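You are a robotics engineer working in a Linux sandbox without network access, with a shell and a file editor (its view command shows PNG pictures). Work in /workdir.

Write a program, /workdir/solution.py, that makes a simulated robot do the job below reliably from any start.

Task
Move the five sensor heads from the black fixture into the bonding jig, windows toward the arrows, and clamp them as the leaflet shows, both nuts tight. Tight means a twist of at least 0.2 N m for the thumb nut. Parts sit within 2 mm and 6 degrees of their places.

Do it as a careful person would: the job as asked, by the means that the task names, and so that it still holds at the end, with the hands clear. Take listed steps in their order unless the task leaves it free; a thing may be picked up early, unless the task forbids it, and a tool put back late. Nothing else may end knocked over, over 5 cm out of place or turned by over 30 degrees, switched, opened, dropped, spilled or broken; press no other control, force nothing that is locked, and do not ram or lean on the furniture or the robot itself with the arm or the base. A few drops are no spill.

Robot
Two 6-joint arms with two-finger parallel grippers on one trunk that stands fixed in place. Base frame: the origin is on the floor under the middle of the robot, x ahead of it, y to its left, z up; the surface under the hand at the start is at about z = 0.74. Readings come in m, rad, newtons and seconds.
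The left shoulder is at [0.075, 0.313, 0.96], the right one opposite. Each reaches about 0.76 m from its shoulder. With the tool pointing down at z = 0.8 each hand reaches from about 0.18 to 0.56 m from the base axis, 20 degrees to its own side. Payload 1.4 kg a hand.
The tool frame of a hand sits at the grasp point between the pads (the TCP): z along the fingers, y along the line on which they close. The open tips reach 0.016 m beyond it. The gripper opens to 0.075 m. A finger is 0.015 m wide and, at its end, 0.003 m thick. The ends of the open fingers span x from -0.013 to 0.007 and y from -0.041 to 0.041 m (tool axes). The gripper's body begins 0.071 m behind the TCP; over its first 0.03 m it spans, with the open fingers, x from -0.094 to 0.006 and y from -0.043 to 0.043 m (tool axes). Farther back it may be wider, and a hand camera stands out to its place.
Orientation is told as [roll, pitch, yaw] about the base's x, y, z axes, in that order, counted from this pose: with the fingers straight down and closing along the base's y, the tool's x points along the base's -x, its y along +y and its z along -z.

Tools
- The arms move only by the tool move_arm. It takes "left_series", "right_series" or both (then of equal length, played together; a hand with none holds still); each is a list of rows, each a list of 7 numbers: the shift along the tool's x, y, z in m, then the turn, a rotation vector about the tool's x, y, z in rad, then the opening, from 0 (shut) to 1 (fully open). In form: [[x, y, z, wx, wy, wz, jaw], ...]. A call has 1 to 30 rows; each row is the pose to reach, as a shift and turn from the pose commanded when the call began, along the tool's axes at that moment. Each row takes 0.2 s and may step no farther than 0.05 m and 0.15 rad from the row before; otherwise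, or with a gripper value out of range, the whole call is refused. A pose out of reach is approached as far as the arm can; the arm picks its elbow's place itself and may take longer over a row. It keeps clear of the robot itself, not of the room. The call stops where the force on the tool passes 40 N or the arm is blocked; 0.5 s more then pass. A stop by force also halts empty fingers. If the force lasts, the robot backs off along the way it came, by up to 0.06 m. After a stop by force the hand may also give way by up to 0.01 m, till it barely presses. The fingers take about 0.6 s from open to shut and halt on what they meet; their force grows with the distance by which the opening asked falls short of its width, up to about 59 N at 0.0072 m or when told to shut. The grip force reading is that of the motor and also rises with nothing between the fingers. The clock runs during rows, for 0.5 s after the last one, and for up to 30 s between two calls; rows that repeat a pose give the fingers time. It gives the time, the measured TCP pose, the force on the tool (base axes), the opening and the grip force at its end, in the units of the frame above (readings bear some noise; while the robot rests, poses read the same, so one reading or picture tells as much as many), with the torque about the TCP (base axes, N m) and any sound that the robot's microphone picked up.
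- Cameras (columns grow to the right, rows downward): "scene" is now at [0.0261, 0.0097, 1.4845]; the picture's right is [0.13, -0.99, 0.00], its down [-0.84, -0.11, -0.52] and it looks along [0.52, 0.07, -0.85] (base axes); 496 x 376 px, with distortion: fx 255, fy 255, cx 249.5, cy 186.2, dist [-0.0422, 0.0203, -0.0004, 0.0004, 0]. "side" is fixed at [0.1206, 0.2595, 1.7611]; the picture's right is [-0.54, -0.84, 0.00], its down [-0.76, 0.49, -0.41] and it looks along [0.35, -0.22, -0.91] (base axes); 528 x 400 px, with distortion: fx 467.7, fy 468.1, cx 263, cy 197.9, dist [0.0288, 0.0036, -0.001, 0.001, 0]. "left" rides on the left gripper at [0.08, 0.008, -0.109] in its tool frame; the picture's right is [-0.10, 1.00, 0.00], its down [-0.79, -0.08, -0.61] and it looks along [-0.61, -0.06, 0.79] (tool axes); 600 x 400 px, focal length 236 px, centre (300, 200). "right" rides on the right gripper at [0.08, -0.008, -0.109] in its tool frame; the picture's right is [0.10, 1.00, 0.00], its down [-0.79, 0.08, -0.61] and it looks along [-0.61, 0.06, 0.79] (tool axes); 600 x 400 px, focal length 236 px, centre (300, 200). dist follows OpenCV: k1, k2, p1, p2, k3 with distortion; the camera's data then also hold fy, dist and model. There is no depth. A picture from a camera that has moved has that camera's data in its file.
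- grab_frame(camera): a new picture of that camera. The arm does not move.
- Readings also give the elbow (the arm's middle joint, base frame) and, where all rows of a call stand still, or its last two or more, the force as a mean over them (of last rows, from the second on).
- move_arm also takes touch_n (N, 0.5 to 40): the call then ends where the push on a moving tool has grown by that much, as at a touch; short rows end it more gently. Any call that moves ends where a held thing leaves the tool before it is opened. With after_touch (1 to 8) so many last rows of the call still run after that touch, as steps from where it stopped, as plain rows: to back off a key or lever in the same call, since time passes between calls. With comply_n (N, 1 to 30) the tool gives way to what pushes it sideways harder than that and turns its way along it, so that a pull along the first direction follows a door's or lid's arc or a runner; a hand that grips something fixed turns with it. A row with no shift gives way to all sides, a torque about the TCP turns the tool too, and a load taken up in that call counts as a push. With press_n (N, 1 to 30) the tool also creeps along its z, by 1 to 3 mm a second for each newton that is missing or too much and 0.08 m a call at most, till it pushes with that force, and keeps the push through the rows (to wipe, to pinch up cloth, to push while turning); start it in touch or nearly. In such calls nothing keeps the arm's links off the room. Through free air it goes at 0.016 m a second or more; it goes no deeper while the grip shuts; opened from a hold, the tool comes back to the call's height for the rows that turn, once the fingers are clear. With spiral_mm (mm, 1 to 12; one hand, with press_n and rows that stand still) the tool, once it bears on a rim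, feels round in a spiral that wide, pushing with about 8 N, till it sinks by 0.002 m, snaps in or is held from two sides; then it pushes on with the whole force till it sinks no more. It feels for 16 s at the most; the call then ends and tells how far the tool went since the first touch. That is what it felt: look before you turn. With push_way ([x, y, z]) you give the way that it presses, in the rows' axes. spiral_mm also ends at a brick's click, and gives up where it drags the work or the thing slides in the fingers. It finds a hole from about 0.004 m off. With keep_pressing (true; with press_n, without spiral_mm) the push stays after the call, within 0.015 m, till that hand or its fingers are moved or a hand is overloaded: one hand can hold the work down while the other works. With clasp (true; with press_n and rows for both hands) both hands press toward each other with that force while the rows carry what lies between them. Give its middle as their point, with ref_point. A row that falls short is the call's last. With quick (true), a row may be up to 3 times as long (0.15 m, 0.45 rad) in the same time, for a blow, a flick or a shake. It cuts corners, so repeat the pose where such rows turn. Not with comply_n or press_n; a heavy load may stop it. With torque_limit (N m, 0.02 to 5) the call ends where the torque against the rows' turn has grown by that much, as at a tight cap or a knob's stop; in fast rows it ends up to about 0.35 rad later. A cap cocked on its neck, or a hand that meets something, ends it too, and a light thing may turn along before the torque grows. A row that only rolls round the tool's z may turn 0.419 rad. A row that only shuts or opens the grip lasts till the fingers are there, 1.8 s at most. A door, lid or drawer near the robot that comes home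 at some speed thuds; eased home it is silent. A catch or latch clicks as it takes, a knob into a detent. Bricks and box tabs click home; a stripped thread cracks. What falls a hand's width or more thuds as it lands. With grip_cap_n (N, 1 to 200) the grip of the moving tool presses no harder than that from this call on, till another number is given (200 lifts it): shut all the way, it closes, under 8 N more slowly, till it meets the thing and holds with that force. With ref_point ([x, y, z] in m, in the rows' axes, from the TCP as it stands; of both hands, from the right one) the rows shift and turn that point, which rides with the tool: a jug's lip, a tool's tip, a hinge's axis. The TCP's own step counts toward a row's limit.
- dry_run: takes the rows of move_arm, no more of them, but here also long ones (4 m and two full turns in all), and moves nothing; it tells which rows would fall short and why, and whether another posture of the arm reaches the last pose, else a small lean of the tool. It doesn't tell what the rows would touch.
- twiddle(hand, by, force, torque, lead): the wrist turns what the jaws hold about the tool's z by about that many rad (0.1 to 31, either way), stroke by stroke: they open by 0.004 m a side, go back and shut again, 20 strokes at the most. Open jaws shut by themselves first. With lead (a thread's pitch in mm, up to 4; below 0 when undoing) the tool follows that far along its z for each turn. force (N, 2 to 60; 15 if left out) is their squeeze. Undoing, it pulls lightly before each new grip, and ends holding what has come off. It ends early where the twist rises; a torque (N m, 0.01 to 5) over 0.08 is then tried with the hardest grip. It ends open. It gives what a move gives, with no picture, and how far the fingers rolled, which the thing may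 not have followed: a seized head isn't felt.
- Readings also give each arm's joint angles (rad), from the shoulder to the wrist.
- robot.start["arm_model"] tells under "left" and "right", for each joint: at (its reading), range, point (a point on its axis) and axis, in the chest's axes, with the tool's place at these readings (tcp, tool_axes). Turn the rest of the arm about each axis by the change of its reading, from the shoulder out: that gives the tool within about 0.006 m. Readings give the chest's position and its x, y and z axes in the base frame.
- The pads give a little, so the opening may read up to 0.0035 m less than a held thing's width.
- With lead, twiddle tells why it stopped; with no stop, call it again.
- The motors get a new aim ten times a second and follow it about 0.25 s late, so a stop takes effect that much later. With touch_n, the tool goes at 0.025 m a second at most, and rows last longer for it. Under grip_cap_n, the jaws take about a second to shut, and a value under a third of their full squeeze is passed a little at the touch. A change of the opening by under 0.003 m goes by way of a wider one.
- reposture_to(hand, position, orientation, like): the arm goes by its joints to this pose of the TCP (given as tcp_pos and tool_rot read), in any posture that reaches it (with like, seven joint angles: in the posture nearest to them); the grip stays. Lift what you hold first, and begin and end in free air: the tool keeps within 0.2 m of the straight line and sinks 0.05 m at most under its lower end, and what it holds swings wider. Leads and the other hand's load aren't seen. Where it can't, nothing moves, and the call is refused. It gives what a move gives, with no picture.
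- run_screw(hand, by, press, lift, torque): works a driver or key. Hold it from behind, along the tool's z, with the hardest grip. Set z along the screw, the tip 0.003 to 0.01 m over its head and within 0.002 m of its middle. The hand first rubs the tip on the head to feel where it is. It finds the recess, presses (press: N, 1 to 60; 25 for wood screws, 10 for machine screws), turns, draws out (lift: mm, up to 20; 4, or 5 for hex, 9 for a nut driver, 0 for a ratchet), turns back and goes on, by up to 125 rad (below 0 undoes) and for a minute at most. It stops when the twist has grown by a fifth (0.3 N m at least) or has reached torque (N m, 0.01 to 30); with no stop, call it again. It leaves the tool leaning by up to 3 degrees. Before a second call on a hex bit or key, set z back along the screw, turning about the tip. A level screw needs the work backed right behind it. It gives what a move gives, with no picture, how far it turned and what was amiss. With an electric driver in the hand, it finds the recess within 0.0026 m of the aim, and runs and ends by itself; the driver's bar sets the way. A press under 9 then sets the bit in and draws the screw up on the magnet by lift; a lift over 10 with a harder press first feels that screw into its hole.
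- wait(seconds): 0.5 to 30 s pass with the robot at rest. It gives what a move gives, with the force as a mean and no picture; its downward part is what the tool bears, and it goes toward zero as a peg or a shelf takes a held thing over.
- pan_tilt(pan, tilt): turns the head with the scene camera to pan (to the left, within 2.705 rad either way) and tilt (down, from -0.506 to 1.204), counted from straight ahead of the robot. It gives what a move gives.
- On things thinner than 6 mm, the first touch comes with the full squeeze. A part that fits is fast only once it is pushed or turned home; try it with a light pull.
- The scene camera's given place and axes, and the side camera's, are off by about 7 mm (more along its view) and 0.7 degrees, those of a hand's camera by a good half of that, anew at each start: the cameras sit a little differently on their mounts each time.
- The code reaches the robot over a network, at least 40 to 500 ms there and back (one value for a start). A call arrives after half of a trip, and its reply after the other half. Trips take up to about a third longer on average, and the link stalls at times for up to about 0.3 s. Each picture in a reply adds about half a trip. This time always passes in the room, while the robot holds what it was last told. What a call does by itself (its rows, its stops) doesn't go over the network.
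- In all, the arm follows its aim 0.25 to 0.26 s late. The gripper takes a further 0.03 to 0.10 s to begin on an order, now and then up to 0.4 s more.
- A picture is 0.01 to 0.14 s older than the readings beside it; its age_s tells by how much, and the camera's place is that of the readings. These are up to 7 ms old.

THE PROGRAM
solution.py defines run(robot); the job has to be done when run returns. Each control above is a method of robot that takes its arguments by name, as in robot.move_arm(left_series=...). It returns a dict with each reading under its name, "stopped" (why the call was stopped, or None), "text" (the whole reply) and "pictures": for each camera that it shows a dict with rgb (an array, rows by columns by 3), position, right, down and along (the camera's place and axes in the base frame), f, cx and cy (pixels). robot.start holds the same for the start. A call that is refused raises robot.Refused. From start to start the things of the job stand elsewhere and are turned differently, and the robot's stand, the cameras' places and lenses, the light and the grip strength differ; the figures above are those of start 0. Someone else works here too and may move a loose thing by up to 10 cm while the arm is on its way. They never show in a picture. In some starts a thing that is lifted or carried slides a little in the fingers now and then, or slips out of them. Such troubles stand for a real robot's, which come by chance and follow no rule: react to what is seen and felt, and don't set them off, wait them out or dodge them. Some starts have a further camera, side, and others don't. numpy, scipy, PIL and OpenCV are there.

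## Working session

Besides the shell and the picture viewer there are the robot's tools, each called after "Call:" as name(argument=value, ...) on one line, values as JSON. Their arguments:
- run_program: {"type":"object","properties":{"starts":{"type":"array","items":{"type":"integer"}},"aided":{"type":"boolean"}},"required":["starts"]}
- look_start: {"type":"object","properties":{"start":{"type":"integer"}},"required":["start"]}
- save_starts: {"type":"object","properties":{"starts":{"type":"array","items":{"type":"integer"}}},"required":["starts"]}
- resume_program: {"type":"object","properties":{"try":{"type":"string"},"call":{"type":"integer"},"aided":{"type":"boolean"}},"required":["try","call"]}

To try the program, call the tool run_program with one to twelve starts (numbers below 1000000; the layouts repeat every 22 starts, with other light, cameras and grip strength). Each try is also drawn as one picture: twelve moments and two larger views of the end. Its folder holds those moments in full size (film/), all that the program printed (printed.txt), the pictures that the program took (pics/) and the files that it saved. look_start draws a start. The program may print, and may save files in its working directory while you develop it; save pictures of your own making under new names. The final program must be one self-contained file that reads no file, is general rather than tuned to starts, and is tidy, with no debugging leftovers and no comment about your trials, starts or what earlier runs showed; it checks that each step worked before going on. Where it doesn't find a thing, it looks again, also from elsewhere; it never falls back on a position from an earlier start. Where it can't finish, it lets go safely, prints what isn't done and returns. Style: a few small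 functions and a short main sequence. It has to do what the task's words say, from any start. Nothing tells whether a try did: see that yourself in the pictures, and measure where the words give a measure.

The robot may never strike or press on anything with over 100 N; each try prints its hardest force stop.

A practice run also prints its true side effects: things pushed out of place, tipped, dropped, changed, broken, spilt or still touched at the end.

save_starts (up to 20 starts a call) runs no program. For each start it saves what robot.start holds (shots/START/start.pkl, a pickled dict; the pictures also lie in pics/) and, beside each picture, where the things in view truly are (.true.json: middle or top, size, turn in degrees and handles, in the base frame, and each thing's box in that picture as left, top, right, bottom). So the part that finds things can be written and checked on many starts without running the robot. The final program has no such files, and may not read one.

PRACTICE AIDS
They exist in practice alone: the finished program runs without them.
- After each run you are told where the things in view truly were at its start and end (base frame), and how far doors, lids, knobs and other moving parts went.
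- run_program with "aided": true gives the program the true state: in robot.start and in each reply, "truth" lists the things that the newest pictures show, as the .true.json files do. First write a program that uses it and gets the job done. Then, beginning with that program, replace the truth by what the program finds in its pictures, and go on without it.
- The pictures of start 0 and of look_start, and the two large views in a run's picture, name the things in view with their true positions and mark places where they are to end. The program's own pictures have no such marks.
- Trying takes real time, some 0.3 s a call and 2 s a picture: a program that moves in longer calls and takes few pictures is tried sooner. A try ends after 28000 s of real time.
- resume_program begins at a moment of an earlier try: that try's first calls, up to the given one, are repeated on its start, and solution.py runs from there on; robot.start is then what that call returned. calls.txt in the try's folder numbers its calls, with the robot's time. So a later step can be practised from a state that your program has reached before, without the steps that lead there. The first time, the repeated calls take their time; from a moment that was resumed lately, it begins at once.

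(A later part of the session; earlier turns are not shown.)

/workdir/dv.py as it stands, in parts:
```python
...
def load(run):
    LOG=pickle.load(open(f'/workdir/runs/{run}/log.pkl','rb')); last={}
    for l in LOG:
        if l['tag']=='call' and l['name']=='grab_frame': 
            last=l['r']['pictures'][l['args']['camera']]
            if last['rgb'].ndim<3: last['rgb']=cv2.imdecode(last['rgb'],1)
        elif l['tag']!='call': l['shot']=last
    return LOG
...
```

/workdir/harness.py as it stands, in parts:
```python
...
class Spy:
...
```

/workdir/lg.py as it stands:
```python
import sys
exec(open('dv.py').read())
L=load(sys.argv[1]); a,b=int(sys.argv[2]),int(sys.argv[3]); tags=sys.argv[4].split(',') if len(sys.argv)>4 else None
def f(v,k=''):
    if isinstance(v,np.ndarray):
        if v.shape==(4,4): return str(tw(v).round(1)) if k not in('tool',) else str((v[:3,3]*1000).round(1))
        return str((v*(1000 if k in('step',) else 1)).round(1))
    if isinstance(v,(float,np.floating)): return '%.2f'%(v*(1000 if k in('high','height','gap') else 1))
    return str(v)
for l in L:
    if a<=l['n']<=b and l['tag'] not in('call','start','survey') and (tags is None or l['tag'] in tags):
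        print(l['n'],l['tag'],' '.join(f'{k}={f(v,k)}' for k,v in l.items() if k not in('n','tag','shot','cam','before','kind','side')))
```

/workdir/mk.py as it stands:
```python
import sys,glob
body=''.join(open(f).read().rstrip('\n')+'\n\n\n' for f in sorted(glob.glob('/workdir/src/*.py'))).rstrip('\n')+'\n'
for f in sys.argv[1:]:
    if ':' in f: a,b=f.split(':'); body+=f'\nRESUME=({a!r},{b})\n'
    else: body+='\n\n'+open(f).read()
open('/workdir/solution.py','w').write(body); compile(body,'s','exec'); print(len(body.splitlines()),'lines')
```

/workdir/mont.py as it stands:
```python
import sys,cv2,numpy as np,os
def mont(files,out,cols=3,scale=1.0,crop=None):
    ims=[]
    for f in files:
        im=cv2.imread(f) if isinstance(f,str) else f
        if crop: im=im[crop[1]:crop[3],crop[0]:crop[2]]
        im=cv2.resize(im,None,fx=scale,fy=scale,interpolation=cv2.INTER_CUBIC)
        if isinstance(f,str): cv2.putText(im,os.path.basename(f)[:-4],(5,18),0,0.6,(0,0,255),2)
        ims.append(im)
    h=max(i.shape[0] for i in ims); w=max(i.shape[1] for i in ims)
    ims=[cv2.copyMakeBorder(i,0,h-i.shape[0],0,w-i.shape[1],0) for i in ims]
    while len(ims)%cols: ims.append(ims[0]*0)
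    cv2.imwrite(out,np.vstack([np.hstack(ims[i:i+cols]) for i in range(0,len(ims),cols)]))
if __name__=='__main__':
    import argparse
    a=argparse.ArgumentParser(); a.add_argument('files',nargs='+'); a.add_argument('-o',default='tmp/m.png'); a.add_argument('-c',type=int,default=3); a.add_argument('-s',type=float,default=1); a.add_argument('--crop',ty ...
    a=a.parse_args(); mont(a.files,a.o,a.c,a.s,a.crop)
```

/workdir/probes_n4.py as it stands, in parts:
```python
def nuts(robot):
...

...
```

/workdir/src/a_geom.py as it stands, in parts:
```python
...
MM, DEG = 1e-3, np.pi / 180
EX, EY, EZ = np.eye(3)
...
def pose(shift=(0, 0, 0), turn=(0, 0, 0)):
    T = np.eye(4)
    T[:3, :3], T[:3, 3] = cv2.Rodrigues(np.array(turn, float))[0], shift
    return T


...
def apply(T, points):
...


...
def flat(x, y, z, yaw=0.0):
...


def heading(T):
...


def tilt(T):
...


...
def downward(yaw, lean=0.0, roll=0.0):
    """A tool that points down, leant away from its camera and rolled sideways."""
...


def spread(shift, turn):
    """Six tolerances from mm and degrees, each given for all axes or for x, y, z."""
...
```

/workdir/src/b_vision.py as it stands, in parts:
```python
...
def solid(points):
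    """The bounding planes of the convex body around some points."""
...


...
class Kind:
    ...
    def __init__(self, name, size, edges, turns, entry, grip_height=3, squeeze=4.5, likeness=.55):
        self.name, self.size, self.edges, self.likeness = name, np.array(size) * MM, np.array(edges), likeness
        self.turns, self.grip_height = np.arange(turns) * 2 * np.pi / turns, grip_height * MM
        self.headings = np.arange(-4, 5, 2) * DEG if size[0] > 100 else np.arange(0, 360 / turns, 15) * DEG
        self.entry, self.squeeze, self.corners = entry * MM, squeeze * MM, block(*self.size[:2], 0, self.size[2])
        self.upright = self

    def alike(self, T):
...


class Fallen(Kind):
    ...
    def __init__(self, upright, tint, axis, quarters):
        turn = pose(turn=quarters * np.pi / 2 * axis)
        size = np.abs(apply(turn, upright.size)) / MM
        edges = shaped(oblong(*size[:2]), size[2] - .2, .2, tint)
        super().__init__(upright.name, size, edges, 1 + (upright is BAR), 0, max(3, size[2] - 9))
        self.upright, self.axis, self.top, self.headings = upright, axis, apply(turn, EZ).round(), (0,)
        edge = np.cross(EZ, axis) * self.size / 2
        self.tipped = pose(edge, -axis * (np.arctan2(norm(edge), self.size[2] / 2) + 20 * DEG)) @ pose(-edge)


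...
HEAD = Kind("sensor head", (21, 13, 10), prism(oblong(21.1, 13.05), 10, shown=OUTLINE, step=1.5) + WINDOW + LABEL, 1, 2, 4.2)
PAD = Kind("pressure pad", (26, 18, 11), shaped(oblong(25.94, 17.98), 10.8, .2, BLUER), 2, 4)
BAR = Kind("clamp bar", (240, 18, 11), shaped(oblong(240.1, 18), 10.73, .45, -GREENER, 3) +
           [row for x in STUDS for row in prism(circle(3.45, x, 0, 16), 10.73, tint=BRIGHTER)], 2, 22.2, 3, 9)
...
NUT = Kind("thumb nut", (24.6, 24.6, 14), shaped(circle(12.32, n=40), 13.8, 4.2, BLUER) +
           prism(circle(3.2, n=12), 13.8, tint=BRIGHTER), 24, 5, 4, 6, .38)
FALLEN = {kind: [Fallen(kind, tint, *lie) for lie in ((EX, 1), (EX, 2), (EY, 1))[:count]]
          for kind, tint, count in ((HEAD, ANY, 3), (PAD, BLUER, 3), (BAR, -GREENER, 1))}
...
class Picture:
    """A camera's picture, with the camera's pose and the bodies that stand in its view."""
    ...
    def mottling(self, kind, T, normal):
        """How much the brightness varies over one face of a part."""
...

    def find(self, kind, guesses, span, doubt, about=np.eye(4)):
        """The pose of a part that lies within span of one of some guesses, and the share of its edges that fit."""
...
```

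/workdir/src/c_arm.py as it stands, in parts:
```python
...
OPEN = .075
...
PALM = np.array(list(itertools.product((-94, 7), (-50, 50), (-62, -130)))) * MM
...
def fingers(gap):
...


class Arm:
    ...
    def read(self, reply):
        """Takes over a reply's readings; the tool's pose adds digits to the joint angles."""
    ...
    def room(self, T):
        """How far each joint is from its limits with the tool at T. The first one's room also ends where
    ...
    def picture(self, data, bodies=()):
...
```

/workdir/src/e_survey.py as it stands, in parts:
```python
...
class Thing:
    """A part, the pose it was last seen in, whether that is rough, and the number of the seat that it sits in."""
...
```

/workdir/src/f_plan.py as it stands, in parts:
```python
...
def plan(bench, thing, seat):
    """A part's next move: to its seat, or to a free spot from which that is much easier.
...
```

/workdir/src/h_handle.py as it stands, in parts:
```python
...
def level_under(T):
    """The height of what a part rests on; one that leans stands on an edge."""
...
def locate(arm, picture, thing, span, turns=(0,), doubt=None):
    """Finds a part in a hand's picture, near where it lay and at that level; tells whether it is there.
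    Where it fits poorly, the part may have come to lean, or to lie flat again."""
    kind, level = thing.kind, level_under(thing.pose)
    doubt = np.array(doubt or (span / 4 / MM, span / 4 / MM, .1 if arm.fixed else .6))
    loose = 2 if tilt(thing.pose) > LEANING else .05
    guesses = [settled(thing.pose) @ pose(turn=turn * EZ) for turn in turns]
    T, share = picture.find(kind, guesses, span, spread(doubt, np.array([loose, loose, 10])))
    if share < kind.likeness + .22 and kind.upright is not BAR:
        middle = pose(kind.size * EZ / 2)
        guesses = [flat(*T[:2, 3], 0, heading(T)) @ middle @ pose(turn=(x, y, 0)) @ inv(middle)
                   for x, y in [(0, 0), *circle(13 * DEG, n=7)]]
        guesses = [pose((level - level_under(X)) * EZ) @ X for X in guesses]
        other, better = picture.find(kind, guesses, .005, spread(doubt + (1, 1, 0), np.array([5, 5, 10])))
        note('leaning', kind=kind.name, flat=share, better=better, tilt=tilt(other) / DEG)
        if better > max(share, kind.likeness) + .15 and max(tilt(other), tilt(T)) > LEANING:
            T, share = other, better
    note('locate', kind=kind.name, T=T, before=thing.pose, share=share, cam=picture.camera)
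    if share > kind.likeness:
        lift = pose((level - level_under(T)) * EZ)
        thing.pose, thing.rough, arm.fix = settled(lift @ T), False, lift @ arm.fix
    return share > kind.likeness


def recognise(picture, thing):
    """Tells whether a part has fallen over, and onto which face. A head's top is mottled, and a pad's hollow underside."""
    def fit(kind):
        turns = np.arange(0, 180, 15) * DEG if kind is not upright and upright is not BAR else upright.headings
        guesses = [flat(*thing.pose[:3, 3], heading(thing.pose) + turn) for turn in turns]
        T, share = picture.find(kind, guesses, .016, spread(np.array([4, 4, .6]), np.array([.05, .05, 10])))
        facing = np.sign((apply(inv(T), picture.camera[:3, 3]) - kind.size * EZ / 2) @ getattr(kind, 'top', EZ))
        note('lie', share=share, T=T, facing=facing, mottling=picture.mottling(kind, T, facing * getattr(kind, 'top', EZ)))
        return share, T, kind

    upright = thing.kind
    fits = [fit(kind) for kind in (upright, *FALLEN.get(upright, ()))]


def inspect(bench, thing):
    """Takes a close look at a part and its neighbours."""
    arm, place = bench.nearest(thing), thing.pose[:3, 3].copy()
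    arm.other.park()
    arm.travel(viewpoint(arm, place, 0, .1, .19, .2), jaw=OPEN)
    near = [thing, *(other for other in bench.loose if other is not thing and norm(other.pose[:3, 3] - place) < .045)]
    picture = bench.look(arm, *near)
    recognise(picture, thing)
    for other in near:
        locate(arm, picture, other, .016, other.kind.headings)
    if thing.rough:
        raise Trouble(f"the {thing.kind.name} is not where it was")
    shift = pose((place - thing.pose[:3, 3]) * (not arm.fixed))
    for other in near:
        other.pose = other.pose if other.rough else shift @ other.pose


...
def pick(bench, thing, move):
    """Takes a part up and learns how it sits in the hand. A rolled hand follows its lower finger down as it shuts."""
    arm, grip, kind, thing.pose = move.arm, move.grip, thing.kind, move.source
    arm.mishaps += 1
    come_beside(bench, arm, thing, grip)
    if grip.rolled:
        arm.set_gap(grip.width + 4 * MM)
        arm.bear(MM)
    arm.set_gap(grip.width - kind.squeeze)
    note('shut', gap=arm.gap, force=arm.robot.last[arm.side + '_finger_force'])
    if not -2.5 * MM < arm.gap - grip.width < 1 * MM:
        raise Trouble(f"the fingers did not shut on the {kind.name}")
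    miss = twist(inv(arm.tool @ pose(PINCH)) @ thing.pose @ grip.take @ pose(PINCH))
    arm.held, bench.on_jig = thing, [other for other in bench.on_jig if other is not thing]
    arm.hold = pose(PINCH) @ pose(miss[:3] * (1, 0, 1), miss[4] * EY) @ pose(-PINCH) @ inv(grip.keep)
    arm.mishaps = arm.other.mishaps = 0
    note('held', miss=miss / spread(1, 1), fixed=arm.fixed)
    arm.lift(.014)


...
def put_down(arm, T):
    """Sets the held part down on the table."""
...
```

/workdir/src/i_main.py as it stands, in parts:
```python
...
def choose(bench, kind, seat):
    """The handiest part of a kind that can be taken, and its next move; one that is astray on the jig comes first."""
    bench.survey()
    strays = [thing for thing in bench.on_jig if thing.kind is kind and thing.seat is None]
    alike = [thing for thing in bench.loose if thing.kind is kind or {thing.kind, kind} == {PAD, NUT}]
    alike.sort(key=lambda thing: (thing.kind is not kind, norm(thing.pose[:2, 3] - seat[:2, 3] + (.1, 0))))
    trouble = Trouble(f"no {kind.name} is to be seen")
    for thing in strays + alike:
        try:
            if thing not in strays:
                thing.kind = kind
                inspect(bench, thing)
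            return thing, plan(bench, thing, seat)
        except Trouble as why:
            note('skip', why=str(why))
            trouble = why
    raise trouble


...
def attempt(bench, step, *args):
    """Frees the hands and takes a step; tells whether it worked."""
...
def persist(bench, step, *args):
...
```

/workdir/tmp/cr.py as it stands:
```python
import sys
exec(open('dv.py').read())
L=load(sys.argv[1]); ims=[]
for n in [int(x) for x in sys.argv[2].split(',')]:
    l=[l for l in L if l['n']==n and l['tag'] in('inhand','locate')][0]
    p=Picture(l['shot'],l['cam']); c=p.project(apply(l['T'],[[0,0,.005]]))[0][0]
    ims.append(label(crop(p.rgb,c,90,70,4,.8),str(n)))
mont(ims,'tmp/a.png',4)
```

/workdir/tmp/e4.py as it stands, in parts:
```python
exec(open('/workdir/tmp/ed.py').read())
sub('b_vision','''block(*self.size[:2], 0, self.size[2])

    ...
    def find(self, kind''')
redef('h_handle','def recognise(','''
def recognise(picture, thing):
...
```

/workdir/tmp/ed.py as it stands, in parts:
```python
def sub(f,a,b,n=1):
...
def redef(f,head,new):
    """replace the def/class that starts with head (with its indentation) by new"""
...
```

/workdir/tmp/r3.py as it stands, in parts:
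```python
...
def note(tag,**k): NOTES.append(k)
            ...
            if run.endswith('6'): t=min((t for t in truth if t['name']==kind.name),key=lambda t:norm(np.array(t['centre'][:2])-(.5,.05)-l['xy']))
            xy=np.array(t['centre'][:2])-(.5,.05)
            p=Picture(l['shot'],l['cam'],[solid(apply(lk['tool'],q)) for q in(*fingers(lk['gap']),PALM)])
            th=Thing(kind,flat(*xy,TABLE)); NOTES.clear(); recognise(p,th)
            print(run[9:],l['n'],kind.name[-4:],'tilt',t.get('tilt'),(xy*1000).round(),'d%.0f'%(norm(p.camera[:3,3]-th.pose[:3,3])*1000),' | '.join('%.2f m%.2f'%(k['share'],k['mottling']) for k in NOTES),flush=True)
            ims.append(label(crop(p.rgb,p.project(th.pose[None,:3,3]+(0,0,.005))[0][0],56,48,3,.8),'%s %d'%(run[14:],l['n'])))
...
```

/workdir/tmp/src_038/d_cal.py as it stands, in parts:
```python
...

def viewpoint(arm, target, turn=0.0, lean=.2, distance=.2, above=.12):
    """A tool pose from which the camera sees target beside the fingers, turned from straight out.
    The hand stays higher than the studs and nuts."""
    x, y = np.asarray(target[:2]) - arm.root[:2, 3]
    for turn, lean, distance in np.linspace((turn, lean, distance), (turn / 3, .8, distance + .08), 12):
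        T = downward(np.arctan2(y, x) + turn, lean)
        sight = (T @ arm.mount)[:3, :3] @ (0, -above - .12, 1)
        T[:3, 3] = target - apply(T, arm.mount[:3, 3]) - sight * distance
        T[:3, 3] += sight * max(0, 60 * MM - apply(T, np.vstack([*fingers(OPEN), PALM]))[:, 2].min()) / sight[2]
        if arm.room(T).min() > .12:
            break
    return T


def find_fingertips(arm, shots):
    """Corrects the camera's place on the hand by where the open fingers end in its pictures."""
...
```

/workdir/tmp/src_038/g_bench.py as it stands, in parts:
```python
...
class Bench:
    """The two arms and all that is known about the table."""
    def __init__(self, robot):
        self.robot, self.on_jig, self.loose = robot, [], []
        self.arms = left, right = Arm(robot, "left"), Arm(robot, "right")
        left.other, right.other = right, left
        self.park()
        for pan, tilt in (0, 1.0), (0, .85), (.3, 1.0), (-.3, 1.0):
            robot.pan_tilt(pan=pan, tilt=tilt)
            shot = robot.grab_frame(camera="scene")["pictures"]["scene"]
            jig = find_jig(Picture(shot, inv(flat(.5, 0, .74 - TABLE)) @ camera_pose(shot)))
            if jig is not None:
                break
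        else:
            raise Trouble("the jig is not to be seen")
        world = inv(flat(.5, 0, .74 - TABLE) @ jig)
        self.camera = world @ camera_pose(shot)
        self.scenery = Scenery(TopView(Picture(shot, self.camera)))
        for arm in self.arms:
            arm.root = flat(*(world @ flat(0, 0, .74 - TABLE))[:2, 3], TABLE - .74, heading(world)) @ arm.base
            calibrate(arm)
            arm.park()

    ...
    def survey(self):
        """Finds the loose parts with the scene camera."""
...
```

```bash
cd /workdir && cat > tmp/e5.py <<'E'
exec(open('/workdir/tmp/ed.py').read())
sub('b_vision','        self.upright = self\n','        self.upright, self.top = self, EZ\n')
sub('b_vision','0, max(3, size[2] - 9))','0, max(3, size[2] - 9), likeness=.45)')
redef('h_handle','def recognise(','''
def recognise(picture, thing):
    """Tells whether a part has fallen over, and onto which face. Of top and underside, the mottled one
    is a head's top and a pad's hollow."""
    upright, best = thing.kind, .55
    guesses = [flat(*thing.pose[:3, 3], heading(thing.pose) + turn) for turn in upright.headings]
    for kind in upright, *FALLEN.get(upright, ()):
        T, share = picture.find(kind, guesses, .016, spread(np.array([4, 4, .6]), np.array([.05, .05, 10])))
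        facing = np.sign((apply(inv(T), picture.camera[:3, 3]) - kind.size * EZ / 2) @ kind.top)
        wrong = upright is not BAR and (picture.mottling(kind, T, facing * kind.top) > .11) != ((facing > 0) == (upright is HEAD))
        note('lie', share=share, T=T, facing=facing, wrong=wrong, mottling=picture.mottling(kind, T, facing * kind.top))
        if share > best and not (wrong and kind.top[2]):
            if kind is upright and share > .65:
                return
            best, thing.kind, thing.pose = share, kind, T @ pose(turn=wrong * np.pi * EZ)
''')
sub('h_handle','''        locate(arm, picture, other, .016, other.kind.headings)
    if thing.rough:''','''        locate(arm, picture, other, .016, other.kind.headings)
    if thing.rough:''')
redef('d_cal','def viewpoint(','''
def viewpoint(arm, target, turn=0.0, lean=.2, distance=.2, above=.12):
    """A tool pose from which the camera sees target beside the fingers, turned from straight out; where the arm
    lacks room for that, leant more or less. The hand stays higher than the studs and nuts."""
    def tool(turn, lean, distance):
        T = downward(np.arctan2(y, x) + turn, lean)
        sight = (T @ arm.mount)[:3, :3] @ (0, -above - .12, 1)
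        T[:3, 3] = target - apply(T, arm.mount[:3, 3]) - sight * distance
        T[:3, 3] += sight * max(0, 60 * MM - apply(T, np.vstack([*fingers(OPEN), PALM]))[:, 2].min()) / sight[2]
        return T

    x, y = np.asarray(target[:2]) - arm.root[:2, 3]
    ways = np.linspace((turn, lean, distance), [(turn / 3, .8, distance + .08), (0, -.2, distance + .08)], 12)
    return max((tool(*way) for way in ways.reshape(-1, 3)), key=lambda T: min(arm.room(T).min(), .12))
''')
E
python3 tmp/e5.py; sed -i "s/' | '.join('%.2f m%.2f'%(k\['share'\],k\['mottling'\]) for k in NOTES)/' | '.join('%.2f m%.2f'%(k['share'],k['mottling']) for k in NOTES),'=>',th.kind.top,(th.pose[:3,:3]@th.kind.top).round(1)/; s/            xy=np.array(t\['centre'\]\[:2\])-(.5,.05)/            xy=np.array(t['centre'][:2])-(.5,.05) if norm(np.array(t['centre'][:2])-(.5,.05)-l['xy'])<.05 else l['xy']/" tmp/r3.py; python3 tmp/r3.py
```

```text
start5 61  pad tilt 180 [ -93. -107.] d218 0.67 m0.23 | 0.45 m0.27 | 0.66 m0.22 | 0.42 m0.22 => [ 0. -0. -1.] [ 0. -0. -1.]
start5 63  pad tilt 180 [ -93. -107.] d227 0.54 m0.20 | 0.39 m0.21 | 0.60 m0.20 | 0.42 m0.18 => [ 0. -0. -1.] [ 0. -0. -1.]
start5 65  pad tilt 180 [ -93. -107.] d232 0.61 m0.30 | 0.53 m0.41 | 0.61 m0.30 | 0.37 m0.37 => [ 0. -0. -1.] [ 0.  0. -1.]
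start5 70  pad tilt 180 [ -93. -107.] d218 0.72 m0.12 | 0.53 m0.22 | 0.73 m0.13 | 0.43 m0.17 => [ 0. -0. -1.] [ 0.  0. -1.]
start5 72  pad tilt 180 [ -93. -107.] d215 0.72 m0.15 | 0.44 m0.15 | 0.72 m0.17 | 0.47 m0.08 => [ 0. -0. -1.] [ 0.  0. -1.]
start5 74  pad tilt 180 [ -93. -107.] d229 0.90 m0.18 | 0.47 m0.23 | 0.90 m0.18 | 0.70 m0.17 => [ 0. -0. -1.] [ 0. -0. -1.]
start5 152 head tilt 90 [-150.  -49.] d215 0.45 m0.16 | 0.80 m0.05 | 0.47 m0.18 | 0.60 m0.07 => [ 0. -1.  0.] [ 0.7 -0.7  0. ]
start5 154 head tilt 90 [-150.  -49.] d223 0.37 m0.10 | 0.72 m0.05 | 0.58 m0.20 | 0.60 m0.09 => [ 0. -1.  0.] [ 0.7 -0.7  0. ]
start5 156 head tilt 90 [-150.  -49.] d223 0.49 m0.39 | 0.83 m0.09 | 0.59 m0.17 | 0.50 m0.10 => [ 0. -1.  0.] [ 0.7 -0.7  0. ]
start5 161 head tilt 90 [-150.  -49.] d222 0.49 m0.21 | 0.81 m0.06 | 0.68 m0.14 | 0.77 m0.05 => [ 0. -1.  0.] [-0.7  0.7  0. ]
start5 163 head tilt 90 [-150.  -49.] d224 0.40 m0.19 | 0.59 m0.21 | 0.65 m0.10 | 0.56 m0.19 => [ 0. -0. -1.] [ 0.  0. -1.]
start5 165 head tilt 90 [-150.  -49.] d229 0.46 m0.20 | 0.80 m0.06 | 0.62 m0.09 | 0.60 m0.13 => [ 0. -1.  0.] [ 0.7 -0.7  0. ]
start5 190 head tilt 180 [-120.  -32.] d212 0.35 m0.17 | 0.63 m0.07 | 0.92 m0.02 | 0.72 m0.02 => [ 0. -0. -1.] [-0. -0. -1.]
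start5 192 head tilt 180 [-120.  -32.] d223 0.56 m0.15 | 0.59 m0.26 | 0.64 m0.01 | 0.41 m0.18 => [ 0. -0. -1.] [ 0.  0. -1.]
start5 194 head tilt 180 [-120.  -32.] d216 0.40 m0.19 | 0.57 m0.38 | 0.83 m0.04 | 0.53 m0.29 => [ 0. -0. -1.] [ 0. -0. -1.]
start5 199 head tilt 180 [-120.  -32.] d225 0.47 m0.06 | 0.73 m0.22 | 0.84 m0.05 | 0.76 m0.18 => [ 0. -0. -1.] [ 0.  0. -1.]
start5 201 head tilt 180 [-120.  -32.] d230 0.49 m0.12 | 0.75 m0.20 | 0.77 m0.02 | 0.59 m0.16 => [ 0. -0. -1.] [ 0.  0. -1.]
start5 203 head tilt 180 [-120.  -32.] d233 0.50 m0.22 | 0.63 m0.16 | 0.81 m0.04 | 0.50 m0.19 => [ 0. -0. -1.] [ 0.  0. -1.]
start5 236  pad tilt 90 [-143. -128.] d217 0.66 m0.35 | 1.00 m0.21 | 0.67 m0.35 | 0.50 m0.30 => [ 0. -1.  0.] [ 0.7 -0.7  0. ]
start5 293 head tilt 90 [-145.   11.] d212 0.47 m0.30 | 0.89 m0.08 | 0.79 m0.22 | 0.71 m0.22 => [ 0. -1.  0.] [0.7 0.7 0. ]
start5 295 head tilt 90 [-145.   11.] d226 0.40 m0.11 | 0.76 m0.07 | 0.49 m0.08 | 0.65 m0.06 => [ 0. -1.  0.] [0.7 0.7 0. ]
start5 297 head tilt 90 [-145.   11.] d216 0.43 m0.29 | 0.86 m0.25 | 0.59 m0.19 | 0.65 m0.39 => [ 0. -1.  0.] [0.8 0.7 0. ]
start5 302 head tilt 90 [-145.   11.] d226 0.40 m0.12 | 0.79 m0.03 | 0.72 m0.12 | 0.74 m0.04 => [ 0. -1.  0.] [0.7 0.7 0. ]
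start5 304 head tilt 90 [-145.   11.] d232 0.44 m0.12 | 0.64 m0.04 | 0.50 m0.17 | 0.57 m0.07 => [ 0. -1.  0.] [0.7 0.7 0. ]
start5 306 head tilt 90 [-145.   11.] d234 0.50 m0.09 | 0.76 m0.06 | 0.55 m0.09 | 0.54 m0.05 => [ 0. -1.  0.] [0.7 0.7 0. ]
start5 334 head tilt 180 [-180.  -87.] d215 0.36 m0.16 | 0.71 m0.27 | 0.85 m0.04 | 0.53 m0.18 => [ 0. -0. -1.] [-0. -0. -1.]
start6 63  pad tilt 90 [-95. -95.] d208 0.46 m0.43 | 0.96 m0.21 | 0.48 m0.44 | 0.51 m0.34 => [ 0. -1.  0.] [ 0. -1.  0.]
start6 65  pad tilt 90 [-95. -95.] d216 0.43 m0.33 | 0.97 m0.32 | 0.42 m0.32 | 0.44 m0.42 => [ 0. -1.  0.] [-0. -1.  0.]
start6 67  pad tilt 90 [-95. -95.] d216 0.67 m0.53 | 0.88 m0.16 | 0.69 m0.53 | 0.47 m0.40 => [ 0. -1.  0.] [ 0. -1.  0.]
start6 72  pad tilt 90 [-95. -95.] d204 0.40 m0.10 | 1.00 m0.04 | 0.40 m0.08 | 0.43 m0.07 => [ 0. -1.  0.] [ 0. -1. -0.]
start6 74  pad tilt 90 [-95. -95.] d208 0.59 m0.14 | 0.97 m0.06 | 0.56 m0.14 | 0.47 m0.21 => [ 0. -1.  0.] [ 0. -1. -0.]
start6 76  pad tilt 90 [-95. -95.] d211 0.49 m0.11 | 0.96 m0.15 | 0.50 m0.11 | 0.75 m0.12 => [ 0. -1.  0.] [-0.  1.  0.]
start6 101  pad tilt 141 [-120.  -32.] d205 0.82 m0.14 | 0.52 m0.13 | 0.82 m0.14 | 0.57 m0.10 => [ 0. -0. -1.] [-0. -0. -1.]
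start6 103  pad tilt 141 [-120.  -32.] d220 0.85 m0.22 | 0.36 m0.21 | 0.82 m0.22 | 0.37 m0.23 => [ 0. -0. -1.] [ 0.  0. -1.]
start6 105  pad tilt 141 [-120.  -32.] d207 0.83 m0.32 | 0.46 m0.30 | 0.84 m0.32 | 0.51 m0.34 => [ 0. -0. -1.] [ 0. -0. -1.]
start6 110  pad tilt 141 [-120.  -32.] d211 1.00 m0.17 | 0.75 m0.14 | 1.00 m0.17 | 0.49 m0.12 => [ 0. -0. -1.] [ 0.  0. -1.]
start6 112  pad tilt 141 [-120.  -32.] d219 0.93 m0.18 | 0.56 m0.16 | 0.93 m0.18 | 0.40 m0.19 => [ 0. -0. -1.] [-0.  0. -1.]
start6 114  pad tilt 141 [-120.  -32.] d219 0.84 m0.18 | 0.55 m0.16 | 0.85 m0.18 | 0.32 m0.15 => [ 0. -0. -1.] [ 0.  0. -1.]
start6 165 head tilt 0 [-100.  -85.] d207 0.50 m0.17 | 0.87 m0.05 | 0.56 m0.25 | 0.56 m0.07 => [ 0. -1.  0.] [ 0. -1.  0.]
start6 167 head tilt 0 [-100.  -85.] d216 0.57 m0.22 | 0.86 m0.12 | 0.56 m0.24 | 0.69 m0.15 => [ 0. -1.  0.] [-0.  1.  0.]
start6 169 head tilt 0 [-100.  -85.] d214 0.45 m0.13 | 0.82 m0.07 | 0.81 m0.20 | 0.56 m0.28 => [ 0. -1.  0.] [ 0. -1.  0.]
start6 174 head tilt 0 [-100.  -85.] d204 0.50 m0.20 | 0.68 m0.18 | 0.65 m0.19 | 0.53 m0.16 => [ 0. -1.  0.] [ 0. -1. -0.]
start6 176 head tilt 0 [-100.  -85.] d207 0.63 m0.33 | 0.80 m0.31 | 0.68 m0.15 | 0.56 m0.24 => [ 0. -1.  0.] [ 0. -1. -0.]
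start6 178 head tilt 0 [-100.  -85.] d210 0.57 m0.29 | 0.90 m0.09 | 0.66 m0.15 | 0.68 m0.11 => [ 0. -1.  0.] [-0.1  1.   0. ]
start6 201 head tilt 0 [-128.  -82.] d203 0.82 m0.30 => [0. 0. 1.] [0. 0. 1.]
start6 203 head tilt 0 [-128.  -82.] d211 0.82 m0.28 => [0. 0. 1.] [0. 0. 1.]
start6 205 head tilt 0 [-128.  -82.] d210 0.85 m0.34 => [0. 0. 1.] [0. 0. 1.]
start6 210 head tilt 0 [-128.  -82.] d205 0.79 m0.50 => [0. 0. 1.] [0. 0. 1.]
start6 212 head tilt 0 [-128.  -82.] d209 0.90 m0.37 => [0. 0. 1.] [0. 0. 1.]
start6 214 head tilt 0 [-128.  -82.] d207 0.82 m0.33 => [0. 0. 1.] [0. 0. 1.]
start6 293 head tilt 0 [-130. -165.] d218 0.44 m0.09 | 0.84 m0.05 | 0.55 m0.27 | 0.74 m0.07 => [ 0. -1.  0.] [ 0.1 -1.   0. ]
start6 295 head tilt 0 [-130. -165.] d262 0.50 m0.15 | 0.91 m0.06 | 0.63 m0.24 | 0.60 m0.21 => [ 0. -1.  0.] [ 0.1 -1.   0. ]
start6 297 head tilt 0 [-130. -165.] d212 0.46 m0.17 | 0.87 m0.08 | 0.84 m0.23 | 0.54 m0.18 => [ 0. -1.  0.] [ 0.1 -1.   0. ]
start6 302 head tilt 0 [-130. -165.] d205 0.63 m0.17 | 0.76 m0.16 | 0.76 m0.16 | 0.66 m0.19 => [ 0. -1.  0.] [ 0.1 -1.  -0. ]
start6 304 head tilt 0 [-130. -165.] d208 0.56 m0.38 | 0.66 m0.29 | 0.65 m0.14 | 0.57 m0.24 => [ 0. -1.  0.] [ 0.2 -1.   0. ]
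start6 306 head tilt 0 [-130. -165.] d213 0.48 m0.22 | 0.97 m0.20 | 0.67 m0.18 | 0.68 m0.23 => [ 0. -1.  0.] [-0.1  1.  -0. ]
start6 332 head tilt 0 [-128. -162.] d214 0.88 m0.27 => [0. 0. 1.] [0. 0. 1.]
start6 334 head tilt 0 [-128. -162.] d255 0.70 m0.25 => [0. 0. 1.] [0. 0. 1.]
start6 336 head tilt 0 [-128. -162.] d211 0.96 m0.33 => [0. 0. 1.] [0. 0. 1.]
start6 341 head tilt 0 [-128. -162.] d203 0.91 m0.36 => [0. 0. 1.] [0. 0. 1.]
start6 343 head tilt 0 [-128. -162.] d210 0.85 m0.34 => [0. 0. 1.] [0. 0. 1.]
start6 345 head tilt 0 [-128. -162.] d209 0.85 m0.28 => [0. 0. 1.] [0. 0. 1.]
start9 81  pad tilt 180 [ -99. -143.] d225 0.92 m0.25 | 0.60 m0.28 | 0.93 m0.25 | 0.48 m0.28 => [ 0. -0. -1.] [ 0. -0. -1.]
start9 83  pad tilt 180 [ -99. -143.] d239 0.86 m0.27 | 0.45 m0.30 | 0.83 m0.27 | 0.41 m0.27 => [ 0. -0. -1.] [ 0.  0. -1.]
start9 85  pad tilt 180 [ -99. -143.] d232 0.78 m0.29 | 0.45 m0.34 | 0.75 m0.29 | 0.41 m0.36 => [ 0. -0. -1.] [ 0. -0. -1.]
start9 90  pad tilt 180 [ -99. -143.] d214 0.84 m0.17 | 0.39 m0.14 | 0.83 m0.18 | 0.48 m0.17 => [ 0. -0. -1.] [ 0.  0. -1.]
start9 92  pad tilt 180 [ -99. -143.] d210 0.92 m0.19 | 0.43 m0.20 | 0.90 m0.19 | 0.52 m0.14 => [ 0. -0. -1.] [-0.  0. -1.]
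start9 94  pad tilt 180 [ -99. -143.] d232 0.89 m0.28 | 0.64 m0.29 | 0.86 m0.29 | 0.45 m0.24 => [ 0. -0. -1.] [ 0.  0. -1.]
start9 157 head tilt 90 [-148.  -92.] d216 0.51 m0.14 | 0.93 m0.03 | 0.72 m0.18 | 0.66 m0.06 => [ 0. -1.  0.] [ 0.7 -0.7 -0. ]
start9 159 head tilt 90 [-148.  -92.] d224 0.37 m0.06 | 0.82 m0.05 | 0.67 m0.22 | 0.66 m0.10 => [ 0. -1.  0.] [ 0.8 -0.6 -0. ]
start9 161 head tilt 90 [-148.  -92.] d224 0.59 m0.36 | 0.92 m0.06 | 0.60 m0.17 | 0.72 m0.12 => [ 0. -1.  0.] [ 0.7 -0.7  0. ]
start9 166 head tilt 90 [-148.  -92.] d209 0.55 m0.26 | 0.95 m0.08 | 0.69 m0.25 | 0.74 m0.11 => [ 0. -1.  0.] [ 0.7 -0.7  0. ]
start9 168 head tilt 90 [-148.  -92.] d209 0.46 m0.29 | 0.74 m0.24 | 0.67 m0.17 | 0.65 m0.25 => [ 0. -1.  0.] [ 0.9 -0.5  0. ]
start9 222  pad tilt 90 [-111. -171.] d223 0.72 m0.24 | 1.00 m0.07 | 0.71 m0.24 | 0.57 m0.20 => [ 0. -1.  0.] [-0.7  0.7 -0. ]
start9 224  pad tilt 90 [-111. -171.] d228 0.54 m0.30 | 0.99 m0.07 | 0.48 m0.30 | 0.52 m0.23 => [ 0. -1.  0.] [-0.7  0.7 -0. ]
start9 226  pad tilt 90 [-111. -171.] d220 0.55 m0.29 | 0.99 m0.07 | 0.50 m0.30 | 0.56 m0.22 => [ 0. -1.  0.] [-0.7  0.7 -0. ]
start9 231  pad tilt 90 [-111. -171.] d213 0.50 m0.11 | 0.86 m0.07 | 0.49 m0.11 | 0.47 m0.10 => [ 0. -1.  0.] [-0.7  0.7 -0. ]
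start9 233  pad tilt 90 [-111. -171.] d214 0.42 m0.23 | 1.00 m0.20 | 0.42 m0.22 | 0.51 m0.27 => [ 0. -1.  0.] [-0.7  0.7  0. ]
start9 235  pad tilt 90 [-111. -171.] d224 0.48 m0.25 | 0.99 m0.07 | 0.42 m0.27 | 0.56 m0.19 => [ 0. -1.  0.] [-0.7  0.7 -0. ]
start9 259  pad tilt 0 [-172.  -53.] d219 1.00 m0.04 => [0. 0. 1.] [0. 0. 1.]
start9 261  pad tilt 0 [-172.  -53.] d230 0.99 m0.05 => [0. 0. 1.] [0. 0. 1.]
start9 263  pad tilt 0 [-172.  -53.] d226 0.99 m0.04 => [0. 0. 1.] [0. 0. 1.]
start9 268  pad tilt 0 [-172.  -53.] d209 1.00 m0.03 => [0. 0. 1.] [0. 0. 1.]
start9 270  pad tilt 0 [-172.  -53.] d206 0.98 m0.04 => [0. 0. 1.] [0. 0. 1.]
start9 272  pad tilt 0 [-172.  -53.] d222 0.98 m0.05 => [0. 0. 1.] [0. 0. 1.]
start9 319 head tilt 90 [-176. -128.] d217 0.46 m0.17 | 0.91 m0.03 | 0.73 m0.19 | 0.63 m0.06 => [ 0. -1.  0.] [ 0.7 -0.7  0. ]
```

```bash
cd /workdir && cat > tmp/e6.py <<'E'
exec(open('/workdir/tmp/ed.py').read())
sub('h_handle','''and at that level; tells whether it is there.
''','''and at that level; tells how well it fits, if it is there.
''')
sub('h_handle','    return share > kind.likeness\n','    return share * (share > kind.likeness)\n')
redef('h_handle','def recognise(','''
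def reversed_in(picture, kind, T):
    """Whether top and underside of a part at T look swapped. A head's top is mottled, and a pad's hollow underside."""
    facing = np.sign((apply(inv(T), picture.camera[:3, 3]) - kind.size * EZ / 2) @ kind.top)
    mottled = picture.mottling(kind, T, facing * kind.top) > .11
    return kind.upright in (HEAD, PAD) and mottled != ((facing > 0) == (kind.upright is HEAD))


def recognise(picture, thing, share):
    """Where a part does not look upright, tells whether it has fallen onto another face."""
    best = max(.55, share * (not reversed_in(picture, thing.kind, thing.pose)))
    level = level_under(thing.pose)
    guesses = [flat(*thing.pose[:2, 3], level, heading(thing.pose) + turn) for turn in thing.kind.headings]
    for kind in FALLEN.get(thing.kind, ()) if best < .65 else ():
        T, share = picture.find(kind, guesses, .016, spread(np.array([4, 4, .6]), np.array([.05, .05, 10])))
        swap = reversed_in(picture, kind, T)
        note('lie', share=share, T=T, swap=swap, best=best, top=kind.top)
        if share > best and not (swap and kind.top[2]):
            best, thing.kind, thing.rough = share, kind, False
            thing.pose = flat(*T[:2, 3], level, heading(T) + swap * np.pi)
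''')
sub('h_handle','''    recognise(picture, thing)
    for other in near:
        locate(arm, picture, other, .016, other.kind.headings)
''','''    shares = [locate(arm, picture, other, .016, other.kind.headings) for other in near]
    recognise(picture, thing, shares[0])
''')
sub('g_bench','self.robot, self.on_jig, self.loose = robot, [], []','self.robot, self.on_jig, self.loose, self.missed = robot, [], [], []')
sub('h_handle','''    arm.mishaps += 1
''','''    arm.mishaps += 1
    bench.missed.append(thing.pose)
''')
sub('h_handle','''    arm.mishaps = arm.other.mishaps = 0
''','''    arm.mishaps = arm.other.mishaps = 0
    bench.missed.pop()
''')
sub('i_main','''    alike.sort(key=lambda thing: (thing.kind is not kind, norm(thing.pose[:2, 3] - seat[:2, 3] + (.1, 0))))
''','''    alike.sort(key=lambda thing: (thing.kind is not kind, sum(norm((T - thing.pose)[:2, 3]) < .015 for T in bench.missed) // 2,
                                  norm(thing.pose[:2, 3] - seat[:2, 3] + (.1, 0))))
''')
sub('i_main','one that is astray on the jig comes first."""','one that is astray on the jig comes first,\n    one that the hand has missed twice comes last."""')
E
python3 tmp/e6.py; cat > tmp/rec.py <<'E'
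import sys
exec(open('dv.py').read())
K={k.name:k for k in(HEAD,PAD,NUT,BAR)}
NOTES=[]
def note(tag,**k):
    if tag=='lie': NOTES.append(k)
N=0
for run in sorted(glob.glob('runs/'+sys.argv[1])):
    L=load(run[5:]); seen=set()
    for i,l in enumerate(L):
        if l['tag']=='locate' and l['n'] not in seen and l['kind']!='thumb nut':
            seen.add(l['n'])
            lk=[m for m in L[max(0,i-15):i] if m['tag']=='look' and m['n']==l['n']][-1]
            nxt=[m['tag'] for m in L[i:i+14] if m['tag'] in('plan','early','skip','trouble','joint','line','depth','look')][:1]
            if lk['gap']<.07 or nxt not in(['plan'],['early'],['skip'],['trouble']) or run.endswith('96') and l['T'][0,3]>.1 and l['n']>110: continue
            p=Picture(l['shot'],l['cam'],[solid(apply(lk['tool'],q)) for q in(*fingers(lk['gap']),PALM)]); k=K[l['kind']]; ok=l['share']>k.likeness
            th=Thing(k,l['T'] if ok else l['before']); NOTES.clear(); recognise(p,th,l['share']*ok); N+=1
            if NOTES and (ok or max(k['share'] for k in NOTES)>.5): print(run[5:],l['n'],l['kind'].split()[-1],'%.2f'%l['share'],(l['before'][:3,3]*1000).round(),' '.join('%.2f%s'%(k['share'],'s'*int(k['swap'])) for k in NOTES),'FALLEN' if th.kind is not k else '',flush=True)
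print(N)
E
python3 tmp/rec.py '03[678]_*'
```

```text
036_start64 835 head 0.10 [  0. -36.   3.] 0.57 0.72s 0.69s FALLEN
036_start64 843 head 0.18 [0. 0. 3.] 0.53 0.51s 0.59 FALLEN
036_start64 851 head 0.34 [-0. 36.  3.] 0.59 0.64s 0.60 FALLEN
036_start64 859 head 0.51 [-11.  78.   3.] 0.57s 0.63s 0.62s FALLEN
036_start64 890 head 0.00 [-13.  11.   4.] 0.61s 0.67s 0.62 FALLEN
036_start64 898 head 0.28 [-3. 35.  3.] 0.54s 0.62s 0.62 FALLEN
036_start64 906 head 0.32 [-11.  78.   3.] 0.61 0.60s 0.62s FALLEN
037_start84 234 head 0.51 [  2. 177.   0.] 0.76s 0.62s 0.68 FALLEN
038_start89 841 pad 0.52 [ 113. -126.  -12.] 0.38s 0.52 0.37 
038_start89 1029 pad 0.52 [ 114. -125.  -12.] 0.43s 0.52 0.44 
038_start96 100 pad 0.60 [122. -73. -12.] 0.91s 0.52 0.57 FALLEN
038_start96 108 pad 0.58 [122. -73. -12.] 0.96s 0.55 0.55 FALLEN
672
```

```bash
cd /workdir && python3 tmp/cr.py 037_start84 234 && python3 lg.py 037_start84 225 245 plan,skip,trouble && python3 tt.py 037_start84 220 240 500 180 60
```

```text
234 skip why=the sensor head is not where it was
236 plan what=sensor head at=[ 22.9 363.2  22.1  -0.   -0.  -90.6] arm=left grip=y0 l20 r0 a0 to=[ 0.  72.   3.8  0.   0.   0. ] cost=0.43
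220 
```

View /workdir/tmp/a.png

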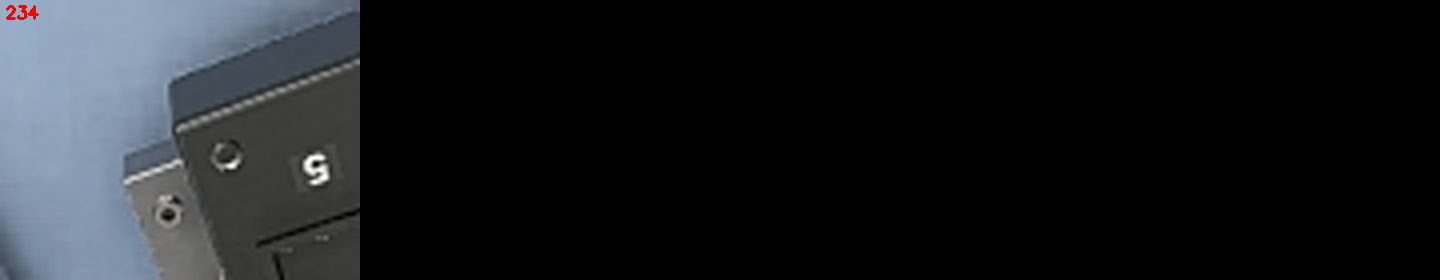

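```bash
cd /workdir && cat > tmp/e7.py <<'E'
exec(open('/workdir/tmp/ed.py').read())
redef('h_handle','def recognise(','''
def recognise(picture, thing, share):
    """Where a part does not look upright, tells whether it has fallen onto another face. Among the grey
    corners of the jig and the fixture, a fallen head cannot be told."""
    best, level = max(.55, share * (not reversed_in(picture, thing.kind, thing.pose))), level_under(thing.pose)
    if best > .65 or thing.kind is NUT or thing.kind is HEAD and level > -MM:
        return
    guesses = [flat(*thing.pose[:2, 3], level, heading(thing.pose) + turn) for turn in thing.kind.headings]
    for kind in FALLEN[thing.kind]:
        T, share = picture.find(kind, guesses, .016, spread(np.array([4, 4, .6]), np.array([.05, .05, 10])))
        swap = reversed_in(picture, kind, T)
        note('lie', share=share, T=T, swap=swap, best=best, top=kind.top)
        if share > best and not (swap and kind.top[2]):
            best, thing.kind, thing.rough = share, kind, False
            thing.pose = flat(*T[:2, 3], level, heading(T) + swap * np.pi)
''')
E
python3 tmp/e7.py; cat > tmp/probe_right.py <<'E'
def odd(bench): return [(t['name'][-4:], np.round(t['centre'], 3).tolist(), t['tilt']) for t in bench.robot.truth if t.get('tilt')]
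def right_one(bench, thing):
    inspect(bench, thing)
    if thing.kind is not thing.kind.upright:
        m = plan(bench, thing, None); note('plan', move=m, thing=thing)
        print(Spy.n, thing.kind.name, thing.kind.top, 'cost %.1f' % m.cost, 'tip %.0f' % (tilt(m.target) / DEG), 'lean %.0f' % (m.grip.lean / DEG))
        FOUND.append(1); pick(bench, thing, m); put_down(m.arm, m.target)
FOUND = []
def right_all(bench, kinds):
    for _ in range(5):
        bench.survey(); print(Spy.n, 'odd', odd(bench)); FOUND.clear()
        for thing in [t for t in bench.loose if t.kind in kinds and t.pose[2, 3] < .01 and t.pose[0, 3] < .2 and abs(t.pose[1, 3]) < .2]:
            attempt(bench, right_one, thing)
        if not FOUND: break
def run(robot):
    pics = {s: robot.grab_frame(camera=s)['pictures'][s] for s in ('left', 'right')}
    robot.start = {**robot.wait(seconds=.5), 'pictures': pics}
    bench = Bench(robot)
    persist(bench, take_stock)
    right_all(bench, (PAD, BAR))
E
python3 mk.py tmp/probe_right.py harness.py
```

```text
1623 lines
```

Call:
resume_program(try="037_start78", call=54, aided=true)

```text
start 78: the program ran to its end; ended at 427 s after 132 calls; force stops 0; side effects: none; picture: runs/041_start78/film.png
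truly, at the start (base frame, m): sensor head middle [0.52, 0.413, 0.779], turned -90.0 degrees; pressure pad middle [0.361, 0.028, 0.745], turned 15.0 degrees; sensor head middle [0.52, 0.374, 0.779], turned -90.0 degrees; pressure pad middle [0.582, -0.062, 0.745], turned -137.0 degrees; sensor head middle [0.52, 0.335, 0.779], turned -90.0 degrees; pressure pad middle [0.574, -0.346, 0.749], turned -150.0 degrees; sensor head middle [0.52, 0.296, 0.779], turned -90.0 degrees; pressure pad middle [0.673, -0.153, 0.745], turned -138.0 degrees; sensor head middle [0.52, 0.257, 0.779], turned -90.0 degrees; pressure pad middle [0.365, -0.083, 0.745], turned 21.0 degrees; clamp bar middle [0.631, 0.017, 0.745], turned -87.0 degrees; thumb nut middle [0.304, -0.155, 0.747], turned 136.0 degrees; thumb nut middle [0.463, -0.437, 0.747], turned -81.0 degrees; kitting tray middle [0.526, -0.264, 0.744], turned -90.0 degrees
truly, at the end (base frame, m): sensor head middle [0.52, 0.413, 0.779], turned -90.0 degrees; pressure pad middle [0.361, 0.028, 0.745], turned 15.0 degrees; sensor head middle [0.52, 0.374, 0.779], turned -90.0 degrees; pressure pad middle [0.342, -0.031, 0.745], turned -135.0 degrees; sensor head middle [0.52, 0.335, 0.779], turned -90.0 degrees; pressure pad middle [0.574, -0.346, 0.749], turned -150.0 degrees; sensor head middle [0.52, 0.296, 0.779], turned -90.0 degrees; pressure pad middle [0.401, -0.027, 0.745], turned -134.0 degrees; sensor head middle [0.52, 0.257, 0.779], turned -90.0 degrees; pressure pad middle [0.365, -0.083, 0.745], turned 21.0 degrees; clamp bar middle [0.562, 0.014, 0.749], turned -89.0 degrees; thumb nut middle [0.304, -0.155, 0.747], turned 136.0 degrees; thumb nut middle [0.463, -0.437, 0.747], turned -81.0 degrees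; leaflet middle [0.799, 0.117, 0.873], turned -94.0 degrees; kitting tray middle [0.526, -0.264, 0.744], turned -90.0 degrees
T 65 the right arm stopped: stopped in row 2 (right hand): the held thing l
T 88 not all parts are within easy reach
T 95 the left arm stopped: out of reach
T 101 not all parts are within easy reach
112 odd [(' bar', [0.562, 0.014, 0.749], 90)]
T 132 no hand can take the clamp bar where it lies
```

Call:
resume_program(try="038_start96", call=73, aided=true)

```text
start 96: the program ran to its end; ended at 882 s after 277 calls; force stops 0; side effects: none; picture: runs/042_start96/film.png
truly, at the start (base frame, m): sensor head middle [0.57, 0.363, 0.779], turned -90.0 degrees; pressure pad middle [0.454, 0.044, 0.745], turned 177.0 degrees; sensor head middle [0.57, 0.324, 0.779], turned -90.0 degrees; pressure pad middle [0.45, -0.073, 0.745], turned 167.0 degrees; sensor head middle [0.57, 0.285, 0.779], turned -90.0 degrees; pressure pad middle [0.707, -0.119, 0.745], turned 0.0 degrees; sensor head middle [0.57, 0.246, 0.779], turned -90.0 degrees; pressure pad middle [0.374, -0.404, 0.745], turned 7.0 degrees; sensor head middle [0.57, 0.207, 0.779], turned -90.0 degrees; pressure pad middle [0.388, -0.151, 0.745], turned 178.0 degrees; clamp bar middle [0.632, 0.134, 0.745], turned -93.0 degrees; thumb nut middle [0.506, -0.301, 0.751], turned 40.0 degrees; thumb nut middle [0.711, -0.217, 0.747], turned -129.0 degrees; kitting tray middle [0.554, -0.278, 0.744], turned -93.0 degrees
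truly, at the end (base frame, m): sensor head middle [0.57, 0.363, 0.779], turned -90.0 degrees; pressure pad middle [0.454, 0.044, 0.745], turned 177.0 degrees; sensor head middle [0.57, 0.324, 0.779], turned -90.0 degrees; pressure pad middle [0.45, -0.073, 0.745], turned 167.0 degrees; sensor head middle [0.57, 0.285, 0.779], turned -90.0 degrees; pressure pad middle [0.407, -0.012, 0.749], turned -134.0 degrees; sensor head middle [0.57, 0.246, 0.779], turned -90.0 degrees; pressure pad middle [0.374, -0.404, 0.745], turned 7.0 degrees; sensor head middle [0.57, 0.207, 0.779], turned -90.0 degrees; pressure pad middle [0.388, -0.151, 0.745], turned 178.0 degrees; clamp bar middle [0.331, 0.002, 0.745], turned -71.0 degrees; thumb nut middle [0.506, -0.301, 0.751], turned 40.0 degrees; thumb nut middle [0.451, -0.16, 0.747], turned -126.0 degrees; kitting tray middle [0.554, -0.278, 0.744], turned -93.0 degrees
87 odd [(' pad', [0.393, 0.003, 0.749], 90)]
95 pressure pad [ 0. -1.  0.] cost 1.3 tip 51 lean 20
125 odd [(' pad', [0.403, -0.009, 0.745], 180)]
133 pressure pad [ 0. -0. -1.] cost 0.1 tip 0 lean 20
160 odd [(' pad', [0.39, 0.0, 0.745], 180)]
168 pressure pad [ 0. -0. -1.] cost 0.2 tip 0 lean 20
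200 odd [(' pad', [0.42, 0.002, 0.745], 180)]
208 pressure pad [ 0. -0. -1.] cost 0.2 tip 0 lean 20
238 odd [(' pad', [0.389, 0.0, 0.745], 180)]
246 pressure pad [ 0. -0. -1.] cost 5.0 tip 79 lean 45
```

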